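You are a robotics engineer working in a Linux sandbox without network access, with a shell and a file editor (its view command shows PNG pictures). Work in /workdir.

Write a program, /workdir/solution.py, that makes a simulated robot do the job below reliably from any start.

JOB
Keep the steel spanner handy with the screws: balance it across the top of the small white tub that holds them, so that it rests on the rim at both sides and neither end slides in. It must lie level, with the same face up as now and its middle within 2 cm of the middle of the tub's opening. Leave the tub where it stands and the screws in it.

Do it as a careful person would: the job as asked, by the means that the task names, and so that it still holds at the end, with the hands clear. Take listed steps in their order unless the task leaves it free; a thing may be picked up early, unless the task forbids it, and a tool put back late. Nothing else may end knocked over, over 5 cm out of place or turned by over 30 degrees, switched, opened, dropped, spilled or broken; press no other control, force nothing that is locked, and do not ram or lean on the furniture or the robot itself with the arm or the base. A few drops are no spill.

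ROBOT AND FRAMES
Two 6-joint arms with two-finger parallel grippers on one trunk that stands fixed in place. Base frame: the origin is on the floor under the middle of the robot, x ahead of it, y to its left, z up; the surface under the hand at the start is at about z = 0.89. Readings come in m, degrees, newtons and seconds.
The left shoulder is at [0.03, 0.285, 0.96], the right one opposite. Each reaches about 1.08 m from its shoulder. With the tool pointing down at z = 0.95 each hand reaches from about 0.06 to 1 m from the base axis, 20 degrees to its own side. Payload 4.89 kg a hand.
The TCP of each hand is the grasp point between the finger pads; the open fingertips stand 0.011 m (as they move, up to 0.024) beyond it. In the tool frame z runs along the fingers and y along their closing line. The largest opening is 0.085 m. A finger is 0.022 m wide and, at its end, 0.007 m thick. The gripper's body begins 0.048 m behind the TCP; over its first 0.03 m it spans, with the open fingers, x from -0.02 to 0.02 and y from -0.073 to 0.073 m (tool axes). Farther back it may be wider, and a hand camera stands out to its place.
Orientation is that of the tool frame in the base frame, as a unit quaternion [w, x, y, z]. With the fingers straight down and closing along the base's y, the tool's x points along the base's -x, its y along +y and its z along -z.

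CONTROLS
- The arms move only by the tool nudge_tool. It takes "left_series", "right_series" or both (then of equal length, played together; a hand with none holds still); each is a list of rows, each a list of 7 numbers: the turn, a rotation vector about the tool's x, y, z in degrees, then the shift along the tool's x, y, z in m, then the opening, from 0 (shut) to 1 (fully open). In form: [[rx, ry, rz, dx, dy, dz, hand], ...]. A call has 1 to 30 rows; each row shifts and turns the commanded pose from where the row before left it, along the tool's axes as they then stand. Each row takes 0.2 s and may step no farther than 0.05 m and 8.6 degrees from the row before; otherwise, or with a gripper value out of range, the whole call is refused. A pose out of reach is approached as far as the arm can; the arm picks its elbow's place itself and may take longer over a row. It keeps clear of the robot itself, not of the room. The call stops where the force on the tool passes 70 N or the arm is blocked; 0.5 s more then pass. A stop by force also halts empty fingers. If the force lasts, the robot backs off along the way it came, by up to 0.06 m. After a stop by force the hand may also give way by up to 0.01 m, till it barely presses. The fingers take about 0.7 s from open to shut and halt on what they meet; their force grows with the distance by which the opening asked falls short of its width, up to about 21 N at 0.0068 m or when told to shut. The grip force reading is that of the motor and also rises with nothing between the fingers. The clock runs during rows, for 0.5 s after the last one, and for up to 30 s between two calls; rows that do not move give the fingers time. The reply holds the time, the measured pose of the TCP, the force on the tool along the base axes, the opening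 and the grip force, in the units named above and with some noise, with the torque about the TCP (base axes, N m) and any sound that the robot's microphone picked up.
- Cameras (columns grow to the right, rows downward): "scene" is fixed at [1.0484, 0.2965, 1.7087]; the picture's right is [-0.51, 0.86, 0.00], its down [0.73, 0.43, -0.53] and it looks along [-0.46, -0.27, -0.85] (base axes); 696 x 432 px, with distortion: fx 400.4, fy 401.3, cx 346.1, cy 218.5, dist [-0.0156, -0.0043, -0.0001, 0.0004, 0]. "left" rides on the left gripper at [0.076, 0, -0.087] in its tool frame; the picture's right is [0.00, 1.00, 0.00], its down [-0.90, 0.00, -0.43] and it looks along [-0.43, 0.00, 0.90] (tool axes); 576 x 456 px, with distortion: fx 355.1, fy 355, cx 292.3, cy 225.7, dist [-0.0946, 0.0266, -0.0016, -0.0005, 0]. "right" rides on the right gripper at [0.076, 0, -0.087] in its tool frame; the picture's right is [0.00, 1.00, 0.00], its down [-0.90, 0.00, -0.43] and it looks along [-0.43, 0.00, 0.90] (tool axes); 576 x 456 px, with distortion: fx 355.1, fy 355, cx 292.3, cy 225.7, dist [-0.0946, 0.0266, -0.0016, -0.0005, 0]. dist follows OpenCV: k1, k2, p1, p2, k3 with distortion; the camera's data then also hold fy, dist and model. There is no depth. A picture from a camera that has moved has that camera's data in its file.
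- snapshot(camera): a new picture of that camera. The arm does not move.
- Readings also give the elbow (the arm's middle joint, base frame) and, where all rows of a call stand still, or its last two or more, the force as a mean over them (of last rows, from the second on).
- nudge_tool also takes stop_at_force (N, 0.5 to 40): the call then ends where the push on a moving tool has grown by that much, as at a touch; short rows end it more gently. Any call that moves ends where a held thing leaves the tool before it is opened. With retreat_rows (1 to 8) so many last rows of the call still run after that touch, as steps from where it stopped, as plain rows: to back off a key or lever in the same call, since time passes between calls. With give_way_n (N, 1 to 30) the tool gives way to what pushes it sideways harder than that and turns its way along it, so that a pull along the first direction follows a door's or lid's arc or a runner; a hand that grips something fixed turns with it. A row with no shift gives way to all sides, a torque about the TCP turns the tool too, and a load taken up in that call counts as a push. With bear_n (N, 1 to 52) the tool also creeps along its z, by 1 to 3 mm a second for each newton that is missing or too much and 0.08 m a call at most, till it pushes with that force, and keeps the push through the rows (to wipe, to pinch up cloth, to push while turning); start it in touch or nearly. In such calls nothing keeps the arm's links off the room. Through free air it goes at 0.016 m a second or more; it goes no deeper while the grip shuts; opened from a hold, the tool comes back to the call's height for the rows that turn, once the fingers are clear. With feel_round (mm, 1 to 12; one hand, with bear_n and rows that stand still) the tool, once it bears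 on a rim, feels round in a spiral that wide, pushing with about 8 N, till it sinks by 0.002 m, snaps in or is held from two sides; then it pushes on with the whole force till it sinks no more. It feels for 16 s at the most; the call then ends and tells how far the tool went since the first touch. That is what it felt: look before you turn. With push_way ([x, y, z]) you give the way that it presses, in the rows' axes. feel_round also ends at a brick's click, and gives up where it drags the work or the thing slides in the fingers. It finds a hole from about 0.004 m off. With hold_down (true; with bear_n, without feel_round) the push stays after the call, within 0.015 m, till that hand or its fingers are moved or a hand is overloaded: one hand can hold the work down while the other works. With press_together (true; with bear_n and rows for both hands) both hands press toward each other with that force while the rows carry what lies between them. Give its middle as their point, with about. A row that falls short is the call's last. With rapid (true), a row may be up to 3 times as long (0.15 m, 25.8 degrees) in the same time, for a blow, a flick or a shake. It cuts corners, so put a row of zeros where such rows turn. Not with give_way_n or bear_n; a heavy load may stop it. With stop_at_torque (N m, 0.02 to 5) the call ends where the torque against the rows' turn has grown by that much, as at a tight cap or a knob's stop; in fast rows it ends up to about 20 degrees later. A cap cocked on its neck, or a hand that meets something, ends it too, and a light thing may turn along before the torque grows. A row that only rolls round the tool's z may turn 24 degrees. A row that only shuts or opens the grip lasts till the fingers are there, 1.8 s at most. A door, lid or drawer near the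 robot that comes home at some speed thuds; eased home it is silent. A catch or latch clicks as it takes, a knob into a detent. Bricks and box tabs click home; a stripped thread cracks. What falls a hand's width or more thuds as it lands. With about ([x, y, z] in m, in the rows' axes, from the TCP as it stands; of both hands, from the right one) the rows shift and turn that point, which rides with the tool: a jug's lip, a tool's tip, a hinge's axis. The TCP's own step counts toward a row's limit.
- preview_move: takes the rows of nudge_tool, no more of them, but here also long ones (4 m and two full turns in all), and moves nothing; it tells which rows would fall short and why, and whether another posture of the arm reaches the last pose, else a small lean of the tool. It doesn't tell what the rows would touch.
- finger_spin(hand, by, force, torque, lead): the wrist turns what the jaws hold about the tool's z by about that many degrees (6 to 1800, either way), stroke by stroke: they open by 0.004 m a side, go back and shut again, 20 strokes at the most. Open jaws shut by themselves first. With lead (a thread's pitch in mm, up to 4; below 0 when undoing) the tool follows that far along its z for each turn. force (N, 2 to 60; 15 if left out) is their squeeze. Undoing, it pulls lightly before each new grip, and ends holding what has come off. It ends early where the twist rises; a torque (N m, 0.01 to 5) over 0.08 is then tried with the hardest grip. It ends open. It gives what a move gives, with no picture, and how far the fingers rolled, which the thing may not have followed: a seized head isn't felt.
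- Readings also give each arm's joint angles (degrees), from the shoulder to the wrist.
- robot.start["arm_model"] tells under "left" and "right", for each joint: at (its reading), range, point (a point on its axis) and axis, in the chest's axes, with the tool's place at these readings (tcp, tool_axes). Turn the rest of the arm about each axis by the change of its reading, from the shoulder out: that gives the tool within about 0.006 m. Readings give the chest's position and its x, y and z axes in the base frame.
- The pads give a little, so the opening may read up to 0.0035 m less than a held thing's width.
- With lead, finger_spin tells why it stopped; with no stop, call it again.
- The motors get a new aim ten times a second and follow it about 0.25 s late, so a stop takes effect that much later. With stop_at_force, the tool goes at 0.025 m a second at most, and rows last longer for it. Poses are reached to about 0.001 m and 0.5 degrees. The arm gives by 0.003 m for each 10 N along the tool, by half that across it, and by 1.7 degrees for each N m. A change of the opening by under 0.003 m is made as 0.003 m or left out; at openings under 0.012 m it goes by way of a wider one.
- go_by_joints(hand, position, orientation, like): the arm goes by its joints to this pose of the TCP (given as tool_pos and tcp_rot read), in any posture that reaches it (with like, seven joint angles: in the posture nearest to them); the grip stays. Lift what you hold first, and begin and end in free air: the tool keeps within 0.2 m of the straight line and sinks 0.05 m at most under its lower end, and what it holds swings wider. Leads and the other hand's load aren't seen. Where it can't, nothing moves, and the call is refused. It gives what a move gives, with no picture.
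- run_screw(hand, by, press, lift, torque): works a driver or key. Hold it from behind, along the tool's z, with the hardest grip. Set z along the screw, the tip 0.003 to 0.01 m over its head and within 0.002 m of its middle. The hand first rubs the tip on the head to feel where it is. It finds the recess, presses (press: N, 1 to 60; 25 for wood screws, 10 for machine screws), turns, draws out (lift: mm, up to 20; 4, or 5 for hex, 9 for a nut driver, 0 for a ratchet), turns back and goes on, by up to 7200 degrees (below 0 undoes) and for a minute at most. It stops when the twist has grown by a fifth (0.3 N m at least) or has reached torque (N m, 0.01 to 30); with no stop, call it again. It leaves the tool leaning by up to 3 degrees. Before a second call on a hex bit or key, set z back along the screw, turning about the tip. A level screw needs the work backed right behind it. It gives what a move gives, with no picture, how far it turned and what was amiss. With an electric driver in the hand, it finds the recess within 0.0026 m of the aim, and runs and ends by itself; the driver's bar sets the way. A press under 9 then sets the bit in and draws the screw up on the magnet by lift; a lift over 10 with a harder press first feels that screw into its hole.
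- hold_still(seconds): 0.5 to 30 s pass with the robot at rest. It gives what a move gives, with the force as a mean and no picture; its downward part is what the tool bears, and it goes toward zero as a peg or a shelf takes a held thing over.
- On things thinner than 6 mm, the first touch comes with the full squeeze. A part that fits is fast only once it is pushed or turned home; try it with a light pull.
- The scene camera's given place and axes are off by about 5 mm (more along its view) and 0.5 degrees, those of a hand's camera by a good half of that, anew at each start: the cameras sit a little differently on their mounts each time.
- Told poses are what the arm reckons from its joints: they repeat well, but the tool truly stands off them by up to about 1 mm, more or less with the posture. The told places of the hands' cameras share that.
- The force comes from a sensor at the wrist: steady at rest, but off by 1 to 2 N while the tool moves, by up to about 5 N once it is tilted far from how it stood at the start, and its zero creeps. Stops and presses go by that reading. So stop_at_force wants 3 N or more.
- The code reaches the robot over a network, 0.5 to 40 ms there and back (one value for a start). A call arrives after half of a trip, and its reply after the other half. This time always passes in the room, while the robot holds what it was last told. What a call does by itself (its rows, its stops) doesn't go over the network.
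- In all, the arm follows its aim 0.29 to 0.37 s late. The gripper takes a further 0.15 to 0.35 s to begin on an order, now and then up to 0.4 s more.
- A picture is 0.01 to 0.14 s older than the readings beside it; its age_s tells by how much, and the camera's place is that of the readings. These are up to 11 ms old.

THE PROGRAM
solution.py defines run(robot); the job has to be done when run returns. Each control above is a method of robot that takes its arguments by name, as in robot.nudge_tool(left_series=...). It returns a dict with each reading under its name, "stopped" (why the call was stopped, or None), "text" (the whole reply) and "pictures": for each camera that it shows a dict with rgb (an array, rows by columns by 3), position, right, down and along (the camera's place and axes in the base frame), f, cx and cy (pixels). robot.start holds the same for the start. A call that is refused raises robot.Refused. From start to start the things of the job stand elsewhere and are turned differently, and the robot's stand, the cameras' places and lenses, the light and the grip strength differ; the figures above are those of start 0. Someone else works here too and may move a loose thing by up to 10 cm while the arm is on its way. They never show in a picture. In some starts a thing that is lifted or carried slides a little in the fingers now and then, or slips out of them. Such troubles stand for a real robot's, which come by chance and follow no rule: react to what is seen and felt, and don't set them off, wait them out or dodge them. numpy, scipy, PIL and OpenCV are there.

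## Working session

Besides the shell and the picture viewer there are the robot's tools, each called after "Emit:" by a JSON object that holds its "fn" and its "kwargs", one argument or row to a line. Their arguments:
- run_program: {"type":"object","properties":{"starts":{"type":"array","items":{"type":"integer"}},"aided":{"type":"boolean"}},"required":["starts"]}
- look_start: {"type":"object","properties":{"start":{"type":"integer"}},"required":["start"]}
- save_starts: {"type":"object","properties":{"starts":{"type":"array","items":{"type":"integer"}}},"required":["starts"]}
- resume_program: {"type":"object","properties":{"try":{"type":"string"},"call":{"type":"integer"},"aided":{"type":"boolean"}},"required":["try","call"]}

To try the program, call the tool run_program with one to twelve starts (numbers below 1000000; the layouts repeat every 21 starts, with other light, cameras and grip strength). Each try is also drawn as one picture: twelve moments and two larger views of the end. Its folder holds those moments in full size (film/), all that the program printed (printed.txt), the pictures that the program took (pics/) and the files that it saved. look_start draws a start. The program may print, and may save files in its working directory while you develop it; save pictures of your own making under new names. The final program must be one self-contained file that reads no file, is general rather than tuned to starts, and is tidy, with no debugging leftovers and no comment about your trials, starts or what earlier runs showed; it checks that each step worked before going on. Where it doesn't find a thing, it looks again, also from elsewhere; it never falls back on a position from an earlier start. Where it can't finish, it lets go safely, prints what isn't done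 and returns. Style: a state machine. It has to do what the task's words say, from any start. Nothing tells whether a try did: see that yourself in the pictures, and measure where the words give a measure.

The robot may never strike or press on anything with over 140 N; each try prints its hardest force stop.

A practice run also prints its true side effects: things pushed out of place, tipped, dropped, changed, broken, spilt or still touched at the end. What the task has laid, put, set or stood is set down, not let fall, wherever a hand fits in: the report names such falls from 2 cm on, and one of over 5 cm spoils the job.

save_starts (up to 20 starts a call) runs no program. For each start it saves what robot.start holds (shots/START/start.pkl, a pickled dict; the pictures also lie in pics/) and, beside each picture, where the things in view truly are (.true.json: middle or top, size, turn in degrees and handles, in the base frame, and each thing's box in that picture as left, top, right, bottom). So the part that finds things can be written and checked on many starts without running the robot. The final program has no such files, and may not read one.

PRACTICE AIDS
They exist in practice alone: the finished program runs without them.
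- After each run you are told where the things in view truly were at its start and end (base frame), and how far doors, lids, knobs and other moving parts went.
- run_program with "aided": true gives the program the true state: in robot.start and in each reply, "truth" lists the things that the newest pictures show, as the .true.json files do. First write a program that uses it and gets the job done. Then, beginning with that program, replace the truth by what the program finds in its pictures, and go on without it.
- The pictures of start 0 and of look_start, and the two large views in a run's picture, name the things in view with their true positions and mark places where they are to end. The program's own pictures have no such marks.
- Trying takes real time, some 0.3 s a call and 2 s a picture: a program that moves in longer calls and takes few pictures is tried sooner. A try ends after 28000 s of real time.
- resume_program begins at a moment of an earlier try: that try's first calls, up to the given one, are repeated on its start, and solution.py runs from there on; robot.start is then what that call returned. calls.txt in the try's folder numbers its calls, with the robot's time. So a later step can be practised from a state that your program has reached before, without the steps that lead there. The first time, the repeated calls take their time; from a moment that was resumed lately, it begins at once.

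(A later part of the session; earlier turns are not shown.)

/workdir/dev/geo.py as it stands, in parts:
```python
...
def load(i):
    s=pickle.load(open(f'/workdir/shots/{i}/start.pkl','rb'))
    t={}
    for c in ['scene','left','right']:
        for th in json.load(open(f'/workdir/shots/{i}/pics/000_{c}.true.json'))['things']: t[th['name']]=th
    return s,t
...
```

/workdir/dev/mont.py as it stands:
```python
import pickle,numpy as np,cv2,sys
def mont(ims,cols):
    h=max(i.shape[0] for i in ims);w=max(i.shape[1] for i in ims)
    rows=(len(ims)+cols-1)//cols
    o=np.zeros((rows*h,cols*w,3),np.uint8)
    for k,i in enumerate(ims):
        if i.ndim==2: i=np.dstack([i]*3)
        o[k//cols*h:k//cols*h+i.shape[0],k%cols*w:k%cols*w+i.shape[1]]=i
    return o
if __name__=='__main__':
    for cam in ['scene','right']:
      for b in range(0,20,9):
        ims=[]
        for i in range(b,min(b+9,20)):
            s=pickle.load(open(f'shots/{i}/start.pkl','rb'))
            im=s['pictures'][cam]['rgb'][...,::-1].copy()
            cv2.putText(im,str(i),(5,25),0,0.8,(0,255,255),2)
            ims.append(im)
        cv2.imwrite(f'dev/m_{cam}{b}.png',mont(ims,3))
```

```bash
cd /workdir; ls runs/003_start2 runs/003_start2/pics; cut -c1-260 runs/003_start2/printed.txt | grep -v '^right_\|^chest\|^left_' | head -60; head -5 runs/003_start2/calls.txt | cut -c1-200
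```

```text
runs/003_start2:
calls.txt
film
film.png
pics
printed.txt
solution.py

runs/003_start2/pics:
000_left.json
000_left.png
000_right.json
000_right.png
000_scene.json
000_scene.png
003_left.json
003_left.png
005_left.json
005_left.png
008_left.json
008_left.png
022_left.json
022_left.png
026_left.json
026_left.png
029_left.json
029_left.png
033_left.json
033_left.png
034_scene.json
034_scene.png
050_left.json
050_left.png
052_left.json
052_left.png
056_left.json
056_left.png
057_scene.json
057_scene.png
{'stopped': None, 'text': 'left hand would fall short: row 1 (row 1: joint 3 at its end (1 is at the shoulder); short by 0.246 m and 0.0 degrees; no clear posture reaches the last pose from here)', 'left hand would fall short': 'row 1 (row 1: joint 3 at its en
move->[ 0.669 -0.012  1.03 ] 3.1 [0.6688, -0.0118, 1.0296] [-0.001, 0.708, 0.706, 0.0] F [-0.4, 0.0, 0.0] M [-0.01, -0.01, 0.01] w 0.0853 0.0 [25.0, 35.1, 0.0, 60.1, 95.0, 90.1, -65.1] None []
time: 3.1
left joints allow a turn about the tool's z of: [110.0, -240.0]
snap [('spanner', [0.669, -0.012, 0.894], 90.0, 1, [0.888, 0.899]), ('screw tub', [0.806, 0.056, 0.912], 177.0, 0, [0.89, 0.935])]
taken
move->[ 0.669 -0.012  0.97 ] 4.2 [0.6692, -0.0122, 0.9703] [-0.001, 0.707, 0.707, -0.001] F [0.0, -0.1, 0.4] M [0.01, 0.0, 0.0] w 0.0853 0.0 [25.0, 36.6, 0.0, 66.4, 102.9, 90.0, -65.0] None []
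snap [('spanner', [0.669, -0.012, 0.894], 90.0, 1, [0.888, 0.899]), ('screw tub', [0.806, 0.056, 0.912], 177.0, 0, [0.89, 0.935])]
move->[ 0.669 -0.012  0.925] 5.9 [0.6695, -0.0124, 0.925] [0.002, 0.707, 0.707, -0.002] F [0.1, 0.1, 0.8] M [-0.02, 0.04, 0.01] w 0.0336 0.1 [24.9, 38.3, 0.0, 70.5, 109.0, 89.8, -65.1] None []
snap [('spanner', [0.669, -0.012, 0.894], 90.0, 1, [0.888, 0.899]), ('screw tub', [0.806, 0.056, 0.912], 177.0, 0, [0.89, 0.935])]
still 7.0 [0.6695, -0.0124, 0.925] [0.002, 0.707, 0.707, -0.002] F [0.2, -0.2, 0.6] M [0.03, 0.06, 0.01] w 0.0336 0.1 [24.9, 38.3, 0.0, 70.5, 109.0, 89.8, -65.1] None []
move->[ 0.669 -0.012  0.905] 10.5 [0.6696, -0.0124, 0.9135] [0.002, 0.707, 0.707, 0.003] F [0.2, -0.4, 1.1] M [0.04, 0.09, 0.01] w 0.0336 0.3 [25.1, 38.8, 0.0, 71.5, 110.7, 90.1, -65.0] stopped in row 15 (left hand): the force on the tool changed by as much as
time: 10.5
left joints allow a turn about the tool's z of: [110.0, -240.0]
stopped in row 15 (left hand): the force on the tool changed by as much as was asked; the commanded pose now lies on the row's line, as far along as the tool got
still 11.5 [0.6696, -0.0124, 0.9135] [0.002, 0.707, 0.707, 0.003] F [0.3, -0.3, 0.4] M [0.04, 0.08, 0.01] w 0.0336 0.0 [25.1, 38.8, 0.0, 71.6, 110.7, 90.2, -65.0] None []
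move->[ 0.6696 -0.0124  0.9145] 12.4 [0.6697, -0.0125, 0.9146] [-0.003, 0.707, 0.707, 0.0] F [0.1, 0.4, 0.1] M [-0.07, 0.01, 0.0] w 0.0336 0.1 [25.0, 39.1, 0.0, 70.7, 109.5, 90.1, -65.0] None []
still 13.4 [0.6696, -0.0124, 0.9145] [-0.003, 0.707, 0.707, -0.001] F [0.3, 0.1, 0.2] M [-0.03, 0.03, 0.0] w 0.0336 0.0 [25.0, 39.1, 0.0, 70.7, 109.5, 90.1, -65.0] None []
move->[ 0.6696 -0.0124  0.9155] 14.3 [0.6694, -0.0123, 0.9157] [0.001, 0.707, 0.707, -0.001] F [0.2, 0.1, 0.1] M [-0.01, 0.03, -0.01] w 0.0336 0.1 [24.9, 38.8, 0.0, 71.2, 110.0, 89.8, -65.1] None []
still 15.3 [0.6695, -0.0123, 0.9158] [0.001, 0.707, 0.707, -0.001] F [0.2, 0.2, 0.0] M [-0.03, 0.04, 0.0] w 0.0336 0.0 [24.9, 38.8, 0.0, 71.2, 110.0, 89.8, -65.1] None []
move->[ 0.6695 -0.0123  0.9168] 16.2 [0.6697, -0.0123, 0.9167] [0.001, 0.707, 0.707, -0.001] F [0.5, 0.0, 0.0] M [0.01, 0.08, 0.01] w 0.0336 0.1 [24.9, 38.7, 0.0, 71.1, 109.9, 89.8, -65.1] None []
still 17.2 [0.6697, -0.0123, 0.9167] [0.001, 0.707, 0.707, -0.001] F [0.4, 0.0, 0.3] M [0.01, 0.08, 0.0] w 0.0336 0.0 [24.9, 38.7, 0.0, 71.1, 109.9, 89.8, -65.1] None []
grip 19.1 [0.6696, -0.0123, 0.9167] [0.002, 0.707, 0.707, 0.002] F [0.3, 0.0, 0.2] M [-0.02, 0.09, -0.03] w 0.0137 27.0 [25.1, 38.6, 0.0, 71.4, 110.4, 90.2, -65.0] None []
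time: 19.1
left joints allow a turn about the tool's z of: [110.0, -240.0]
still 20.1 [0.6696, -0.0123, 0.9167] [0.002, 0.707, 0.707, 0.002] F [0.5, 0.0, 0.0] M [-0.02, 0.11, -0.03] w 0.0137 26.2 [25.1, 38.6, 0.0, 71.4, 110.4, 90.2, -65.0] None []
snap [('spanner', [0.669, -0.012, 0.894], 91.0, 1, [0.888, 0.899]), ('screw tub', [0.806, 0.056, 0.912], 177.0, 0, [0.89, 0.935])]
move->[ 0.669  -0.012   0.9317] 21.6 [0.6692, -0.0114, 0.9313] [-0.003, 0.707, 0.707, -0.001] F [0.2, 0.1, -1.0] M [0.01, 0.05, -0.01] w 0.0137 26.8 [25.0, 38.2, 0.0, 69.7, 107.5, 90.1, -65.0] None []
still 22.7 [0.6692, -0.0114, 0.9313] [-0.003, 0.707, 0.707, -0.001] F [0.2, 0.0, -0.8] M [0.01, 0.06, -0.01] w 0.0137 26.8 [25.0, 38.2, 0.0, 69.7, 107.5, 90.1, -65.0] None []
snap [('spanner', [0.669, -0.011, 0.909], 91.0, 1, [0.903, 0.914]), ('screw tub', [0.806, 0.056, 0.912], 177.0, 0, [0.89, 0.935])]
move->[ 0.669  -0.012   0.9767] 24.4 [0.6679, -0.0123, 0.9769] [0.002, 0.707, 0.707, -0.002] F [0.2, -0.1, -0.6] M [0.03, 0.04, -0.02] w 0.0137 26.1 [25.0, 36.1, 0.0, 66.4, 102.6, 89.7, -65.1] None []
still 25.4 [0.668, -0.0124, 0.9769] [0.002, 0.707, 0.707, -0.002] F [0.2, -0.1, -0.6] M [0.03, 0.04, -0.02] w 0.0137 27.3 [25.0, 36.1, 0.0, 66.4, 102.6, 89.8, -65.1] None []
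snap [('spanner', [0.668, -0.012, 0.954], 91.0, 1, [0.948, 0.96]), ('screw tub', [0.806, 0.056, 0.912], 177.0, 0, [0.89, 0.935])]
move->[0.806  0.056  0.9767] 28.3 [0.8059, 0.0566, 0.9772] [-0.002, 0.725, 0.688, 0.004] F [-0.1, 0.0, 0.2] M [-0.01, 0.02, -0.03] w 0.0137 26.9 [16.8, 50.4, 0.0, 41.3, 91.7, 90.5, -76.1] None []
still 29.3 [0.8058, 0.0565, 0.9774] [-0.002, 0.725, 0.688, 0.004] F [0.2, -0.1, -0.2] M [0.02, 0.06, -0.02] w 0.0137 26.7 [16.8, 50.3, 0.0, 41.4, 91.8, 90.5, -76.1] None []
snap [('spanner', [0.806, 0.057, 0.955], 88.0, 0, [0.95, 0.959]), ('screw tub', [0.806, 0.056, 0.912], 177.0, 0, [0.89, 0.935])]
move->[0.806  0.056  0.9647] 30.7 [0.8059, 0.0559, 0.9647] [0.001, 0.725, 0.688, -0.001] F [0.2, 0.1, -0.2] M [-0.01, 0.03, 0.02] w 0.0137 26.7 [16.7, 50.4, 0.0, 43.1, 93.6, 89.8, -76.3] None []
still 31.7 [0.8061, 0.0557, 0.965] [0.001, 0.725, 0.688, -0.001] F [0.1, 0.1, -0.4] M [-0.01, 0.0, 0.02] w 0.0137 26.3 [16.7, 50.5, 0.0, 43.0, 93.5, 89.8, -76.3] None []
move->[0.806  0.056  0.9642] 33.2 [0.8064, 0.0557, 0.964] [0.001, 0.725, 0.688, -0.001] F [0.0, -0.1, -0.4] M [0.02, 0.0, 0.03] w 0.0137 26.6 [16.7, 50.5, 0.0, 43.1, 93.7, 89.8, -76.3] None []
move->[0.806  0.056  0.9637] 34.6 [0.8059, 0.0566, 0.9637] [0.001, 0.725, 0.688, -0.001] F [0.3, -0.1, -0.2] M [0.02, 0.05, 0.02] w 0.0137 27.4 [16.6, 50.3, 0.0, 43.4, 93.8, 89.8, -76.3] None []
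move->[0.806  0.056  0.9632] 36.1 [0.8064, 0.0556, 0.963] [-0.003, 0.725, 0.688, 0.0] F [0.3, 0.0, -0.3] M [0.0, 0.06, 0.01] w 0.0137 26.9 [16.8, 50.9, 0.0, 42.4, 93.0, 90.2, -76.2] None []
move->[0.806  0.056  0.9627] 37.6 [0.8058, 0.0566, 0.963] [0.002, 0.725, 0.688, 0.003] F [0.2, -0.1, -0.3] M [0.02, 0.04, 0.0] w 0.0137 26.6 [16.7, 50.1, 0.0, 44.0, 94.5, 90.2, -76.2] None []
move->[0.806  0.056  0.9622] 39.0 [0.8056, 0.0557, 0.9625] [0.001, 0.726, 0.688, -0.001] F [0.2, 0.2, -0.2] M [0.0, 0.06, -0.01] w 0.0137 26.9 [16.7, 50.4, 0.0, 43.5, 93.9, 89.8, -76.3] None []
move->[0.806  0.056  0.9617] 40.5 [0.8065, 0.0558, 0.9613] [-0.003, 0.725, 0.688, -0.001] F [0.2, 0.0, -0.3] M [0.02, 0.04, -0.01] w 0.0137 26.7 [16.8, 50.9, 0.0, 42.7, 93.3, 90.1, -76.2] None []
move->[0.806  0.056  0.9612] 42.0 [0.8064, 0.0559, 0.9611] [0.001, 0.725, 0.688, -0.001] F [-0.1, 0.0, -0.2] M [0.01, 0.01, 0.0] w 0.0137 27.0 [16.6, 50.5, 0.0, 43.4, 94.0, 89.8, -76.3] None []
move->[0.806  0.056  0.9607] 43.4 [0.8051, 0.0564, 0.9609] [0.001, 0.725, 0.688, -0.001] F [0.4, -0.1, 0.0] M [0.03, 0.07, -0.02] w 0.0137 26.8 [16.6, 50.3, 0.0, 44.0, 94.3, 89.8, -76.3] None []
move->[0.806  0.056  0.9602] 44.9 [0.8061, 0.056, 0.9605] [-0.001, 0.722, 0.692, 0.002] F [0.0, 0.2, 0.0] M [-0.03, 0.01, 0.01] w 0.0137 27.2 [16.8, 50.6, 0.0, 43.4, 94.1, 90.3, -75.7] None []
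move->[0.806  0.056  0.9597] 46.4 [0.806, 0.056, 0.9603] [-0.002, 0.726, 0.688, 0.004] F [0.3, -0.2, 3.0] M [0.14, 0.05, -0.01] w 0.0137 26.6 [16.9, 50.6, 0.0, 43.4, 94.0, 90.5, -76.2] None []
snap [('spanner', [0.806, 0.057, 0.937], 88.0, 0, [0.933, 0.942]), ('screw tub', [0.806, 0.056, 0.912], 177.0, 0, [0.89, 0.935])]
grip 48.3 [0.8061, 0.0561, 0.9592] [0.001, 0.726, 0.688, -0.001] F [-0.1, 0.0, 0.9] M [0.0, 0.0, 0.01] w 0.0336 0.0 [16.7, 50.5, 0.0, 43.7, 94.2, 89.8, -76.4] None []
snap [('spanner', [0.806, 0.057, 0.937], 88.0, 1, [0.932, 0.942]), ('screw tub', [0.806, 0.056, 0.912], 177.0, 0, [0.89, 0.935])]
move->[0.806  0.056  0.9967] 49.8 [0.806, 0.0559, 0.9973] [0.001, 0.726, 0.688, -0.001] F [0.4, 0.2, 0.4] M [0.0, 0.07, -0.02] w 0.0336 0.1 [16.7, 50.3, 0.0, 38.6, 88.9, 89.8, -76.4] None []
move->[0.806  0.056  1.0567] 51.5 [0.806, 0.0552, 1.0564] [0.0, 0.726, 0.688, 0.004] F [0.2, 0.1, 0.1] M [0.01, 0.02, 0.0] w 0.0853 0.1 [16.9, 51.8, 0.0, 27.2, 79.2, 90.3, -76.2] None []
snap [('spanner', [0.806, 0.057, 0.937], 88.0, 1, [0.932, 0.942]), ('screw tub', [0.806, 0.056, 0.912], 177.0, 0, [0.89, 0.935])]
1 0.1 s preview_move
2 3.1 s nudge_tool
3 3.1 s snapshot
4 4.2 s nudge_tool
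5 4.2 s snapshot
```

View /workdir/runs/003_start2/film.png

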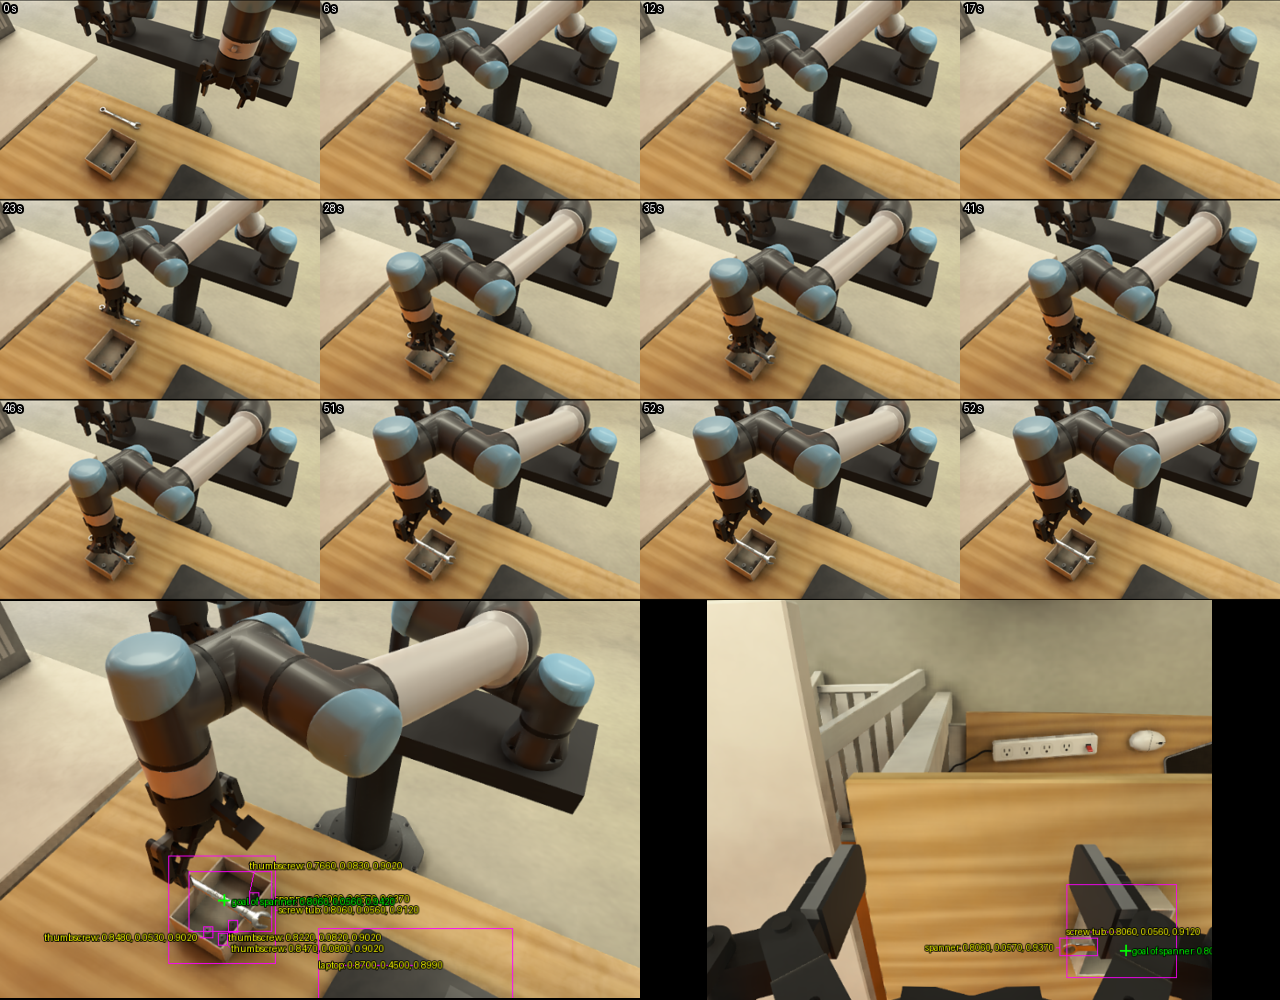

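```bash
cd /workdir; cat > dev/runpics.py <<'E'
import sys,glob,cv2,os
sys.path.insert(0,'/workdir/dev')
from mont import mont
d=sys.argv[1]; sel=sys.argv[2].split(',') if len(sys.argv)>2 and sys.argv[2]!='all' else None
sc=float(sys.argv[3]) if len(sys.argv)>3 else 1
ims=[]
for f in sorted(glob.glob(d+'/pics/*.png')):
    b=os.path.basename(f)
    if sel is None and b.startswith('000'): continue
    if sel is not None and str(int(b.split('_')[0])) not in sel: continue
    im=cv2.imread(f);im=cv2.resize(im,None,fx=sc,fy=sc,interpolation=cv2.INTER_AREA);cv2.putText(im,b[:-4],(5,18),0,0.6,(0,255,255),2);ims.append(im)
cv2.imwrite('/workdir/dev/rp.png',mont(ims,int(sys.argv[4]) if len(sys.argv)>4 else 3))
E
python3 dev/runpics.py runs/003_start2 3,5,8,22,29,33,50,52,56
```

```text
(no output)
```

View /workdir/dev/rp.png

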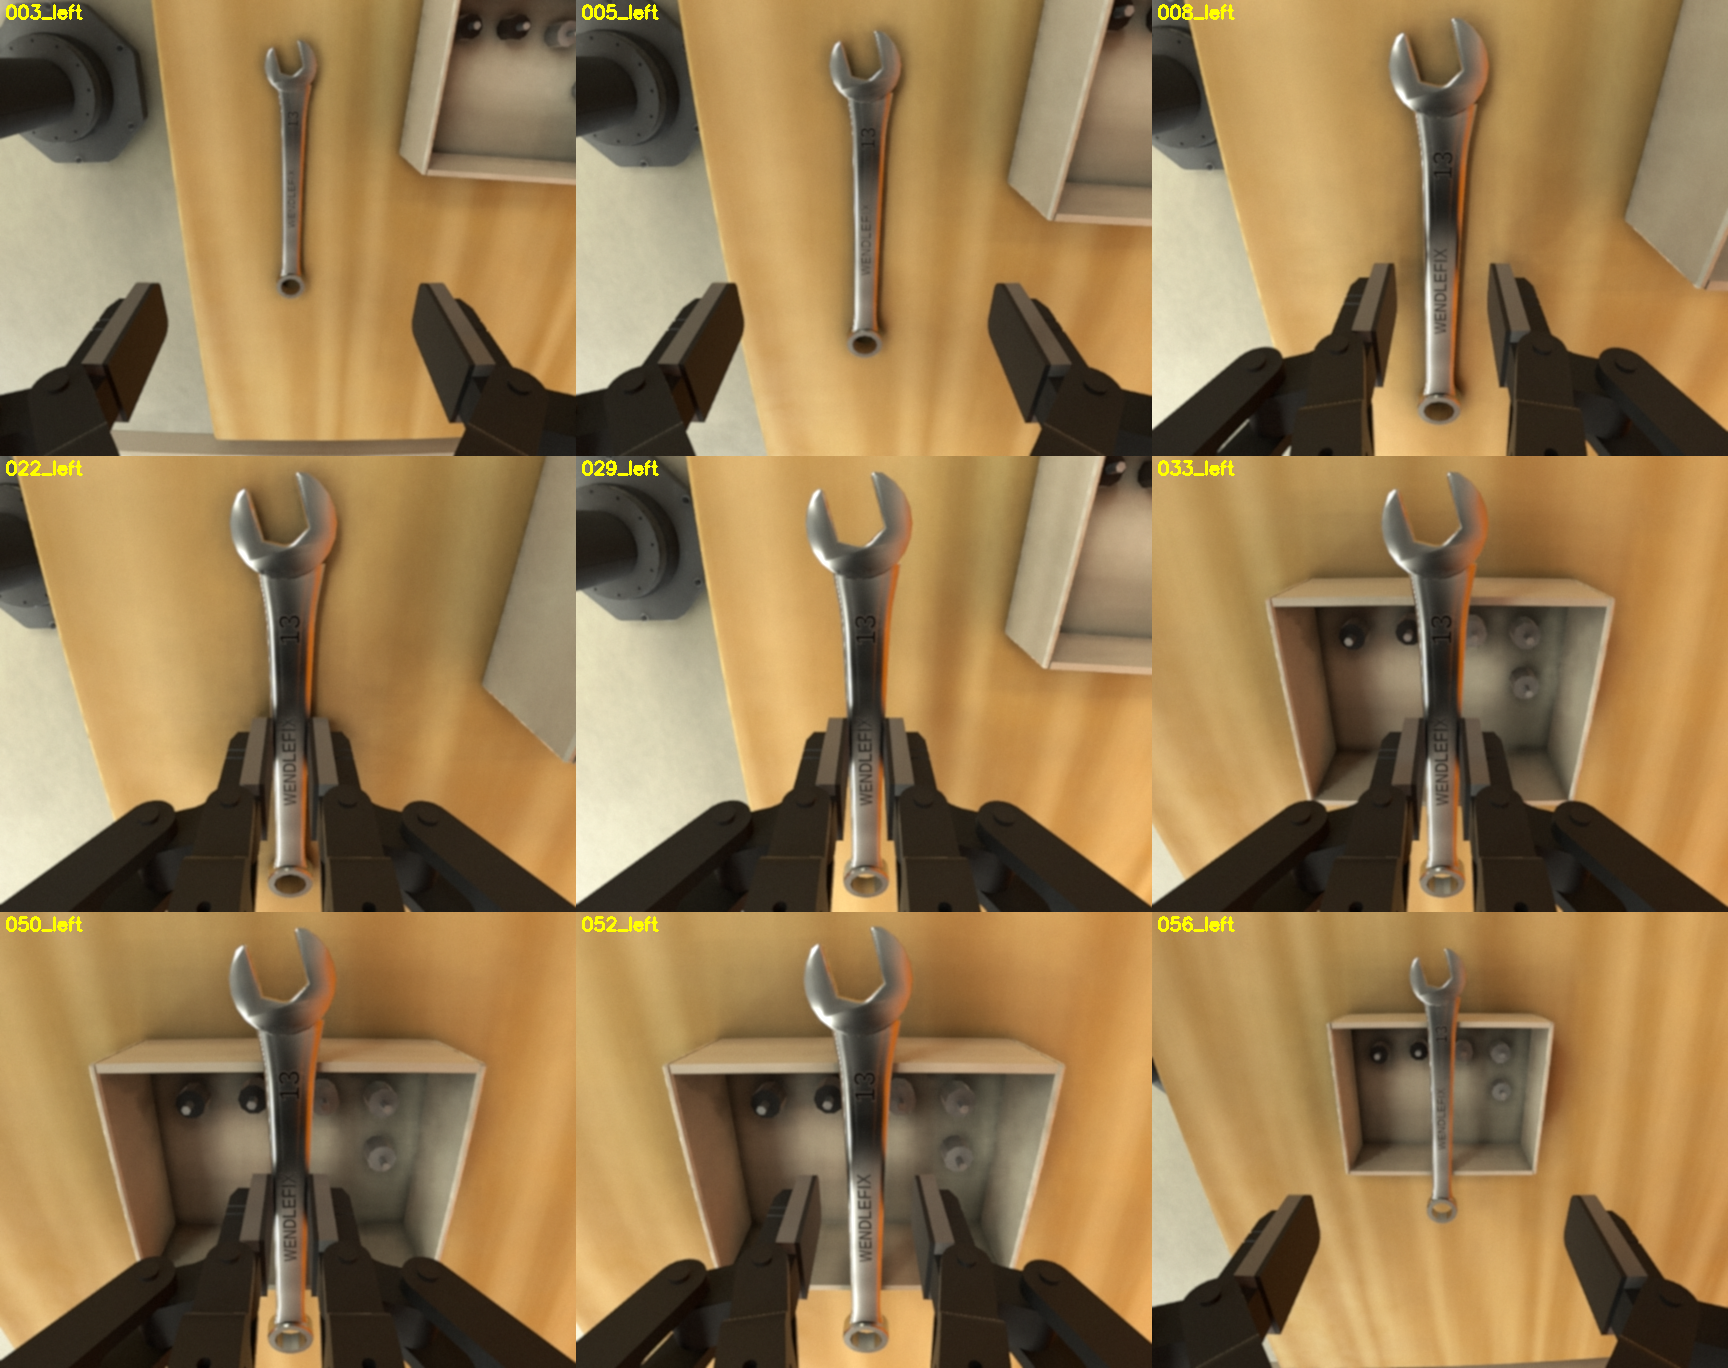

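```bash
cd /workdir; cat > dev/rect0.py <<'E'
import json,cv2,numpy as np
def loadpic(f):
    p=json.load(open(f+'.json'));p['rgb']=cv2.imread(f+'.png')[...,::-1].copy();return p
def project(p,X):
    d=X-np.array(p['position']);z=d@np.array(p['along']);x=d@np.array(p['right'])/z;y=d@np.array(p['down'])/z
    k1,k2,p1,p2,k3=p['dist'];r=x*x+y*y;g=1+k1*r+k2*r*r
    return (p['f']*(x*g+2*p1*x*y+p2*(r+2*x*x))+p['cx']).astype('f4'),(p['fy']*(y*g+p1*(r+2*y*y)+2*p2*x*y)+p['cy']).astype('f4')
if __name__=='__main__':
    out=[]
    for n,c,z,yaw in [('005',(0.669,-0.012),0.895,90),('008',(0.669,-0.012),0.895,90),('029',(0.668,-0.012),0.955,90),('056',(0.806,0.057),0.938,88)]:
        p=loadpic(f'runs/003_start2/pics/{n}_left')
        S=9
        a,b=np.meshgrid(np.arange(-100*S,100*S)/S/1000,-np.arange(-22*S,22*S)/S/1000)
        cs,sn=np.cos(np.radians(yaw)),np.sin(np.radians(yaw))
        X=np.dstack([c[0]+a*cs-b*sn,c[1]+a*sn+b*cs,a*0+z])
        im=cv2.remap(p['rgb'],*project(p,X),cv2.INTER_CUBIC)[...,::-1].copy()
        for k in range(-100,100,5):
            for j in range(-20,21,5): cv2.circle(im,((k+100)*S,(22-j)*S),2 if (k%10==0 and j%10==0) else 1,(255,0,0),-1)
            if k%10==0: cv2.putText(im,str(k),((k+100)*S-10,12),0,0.45,(0,0,0),1)
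        out.append(im)
    cv2.imwrite('dev/r.png',np.vstack(out))
E
python3 dev/rect0.py
```

```text
(no output)
```

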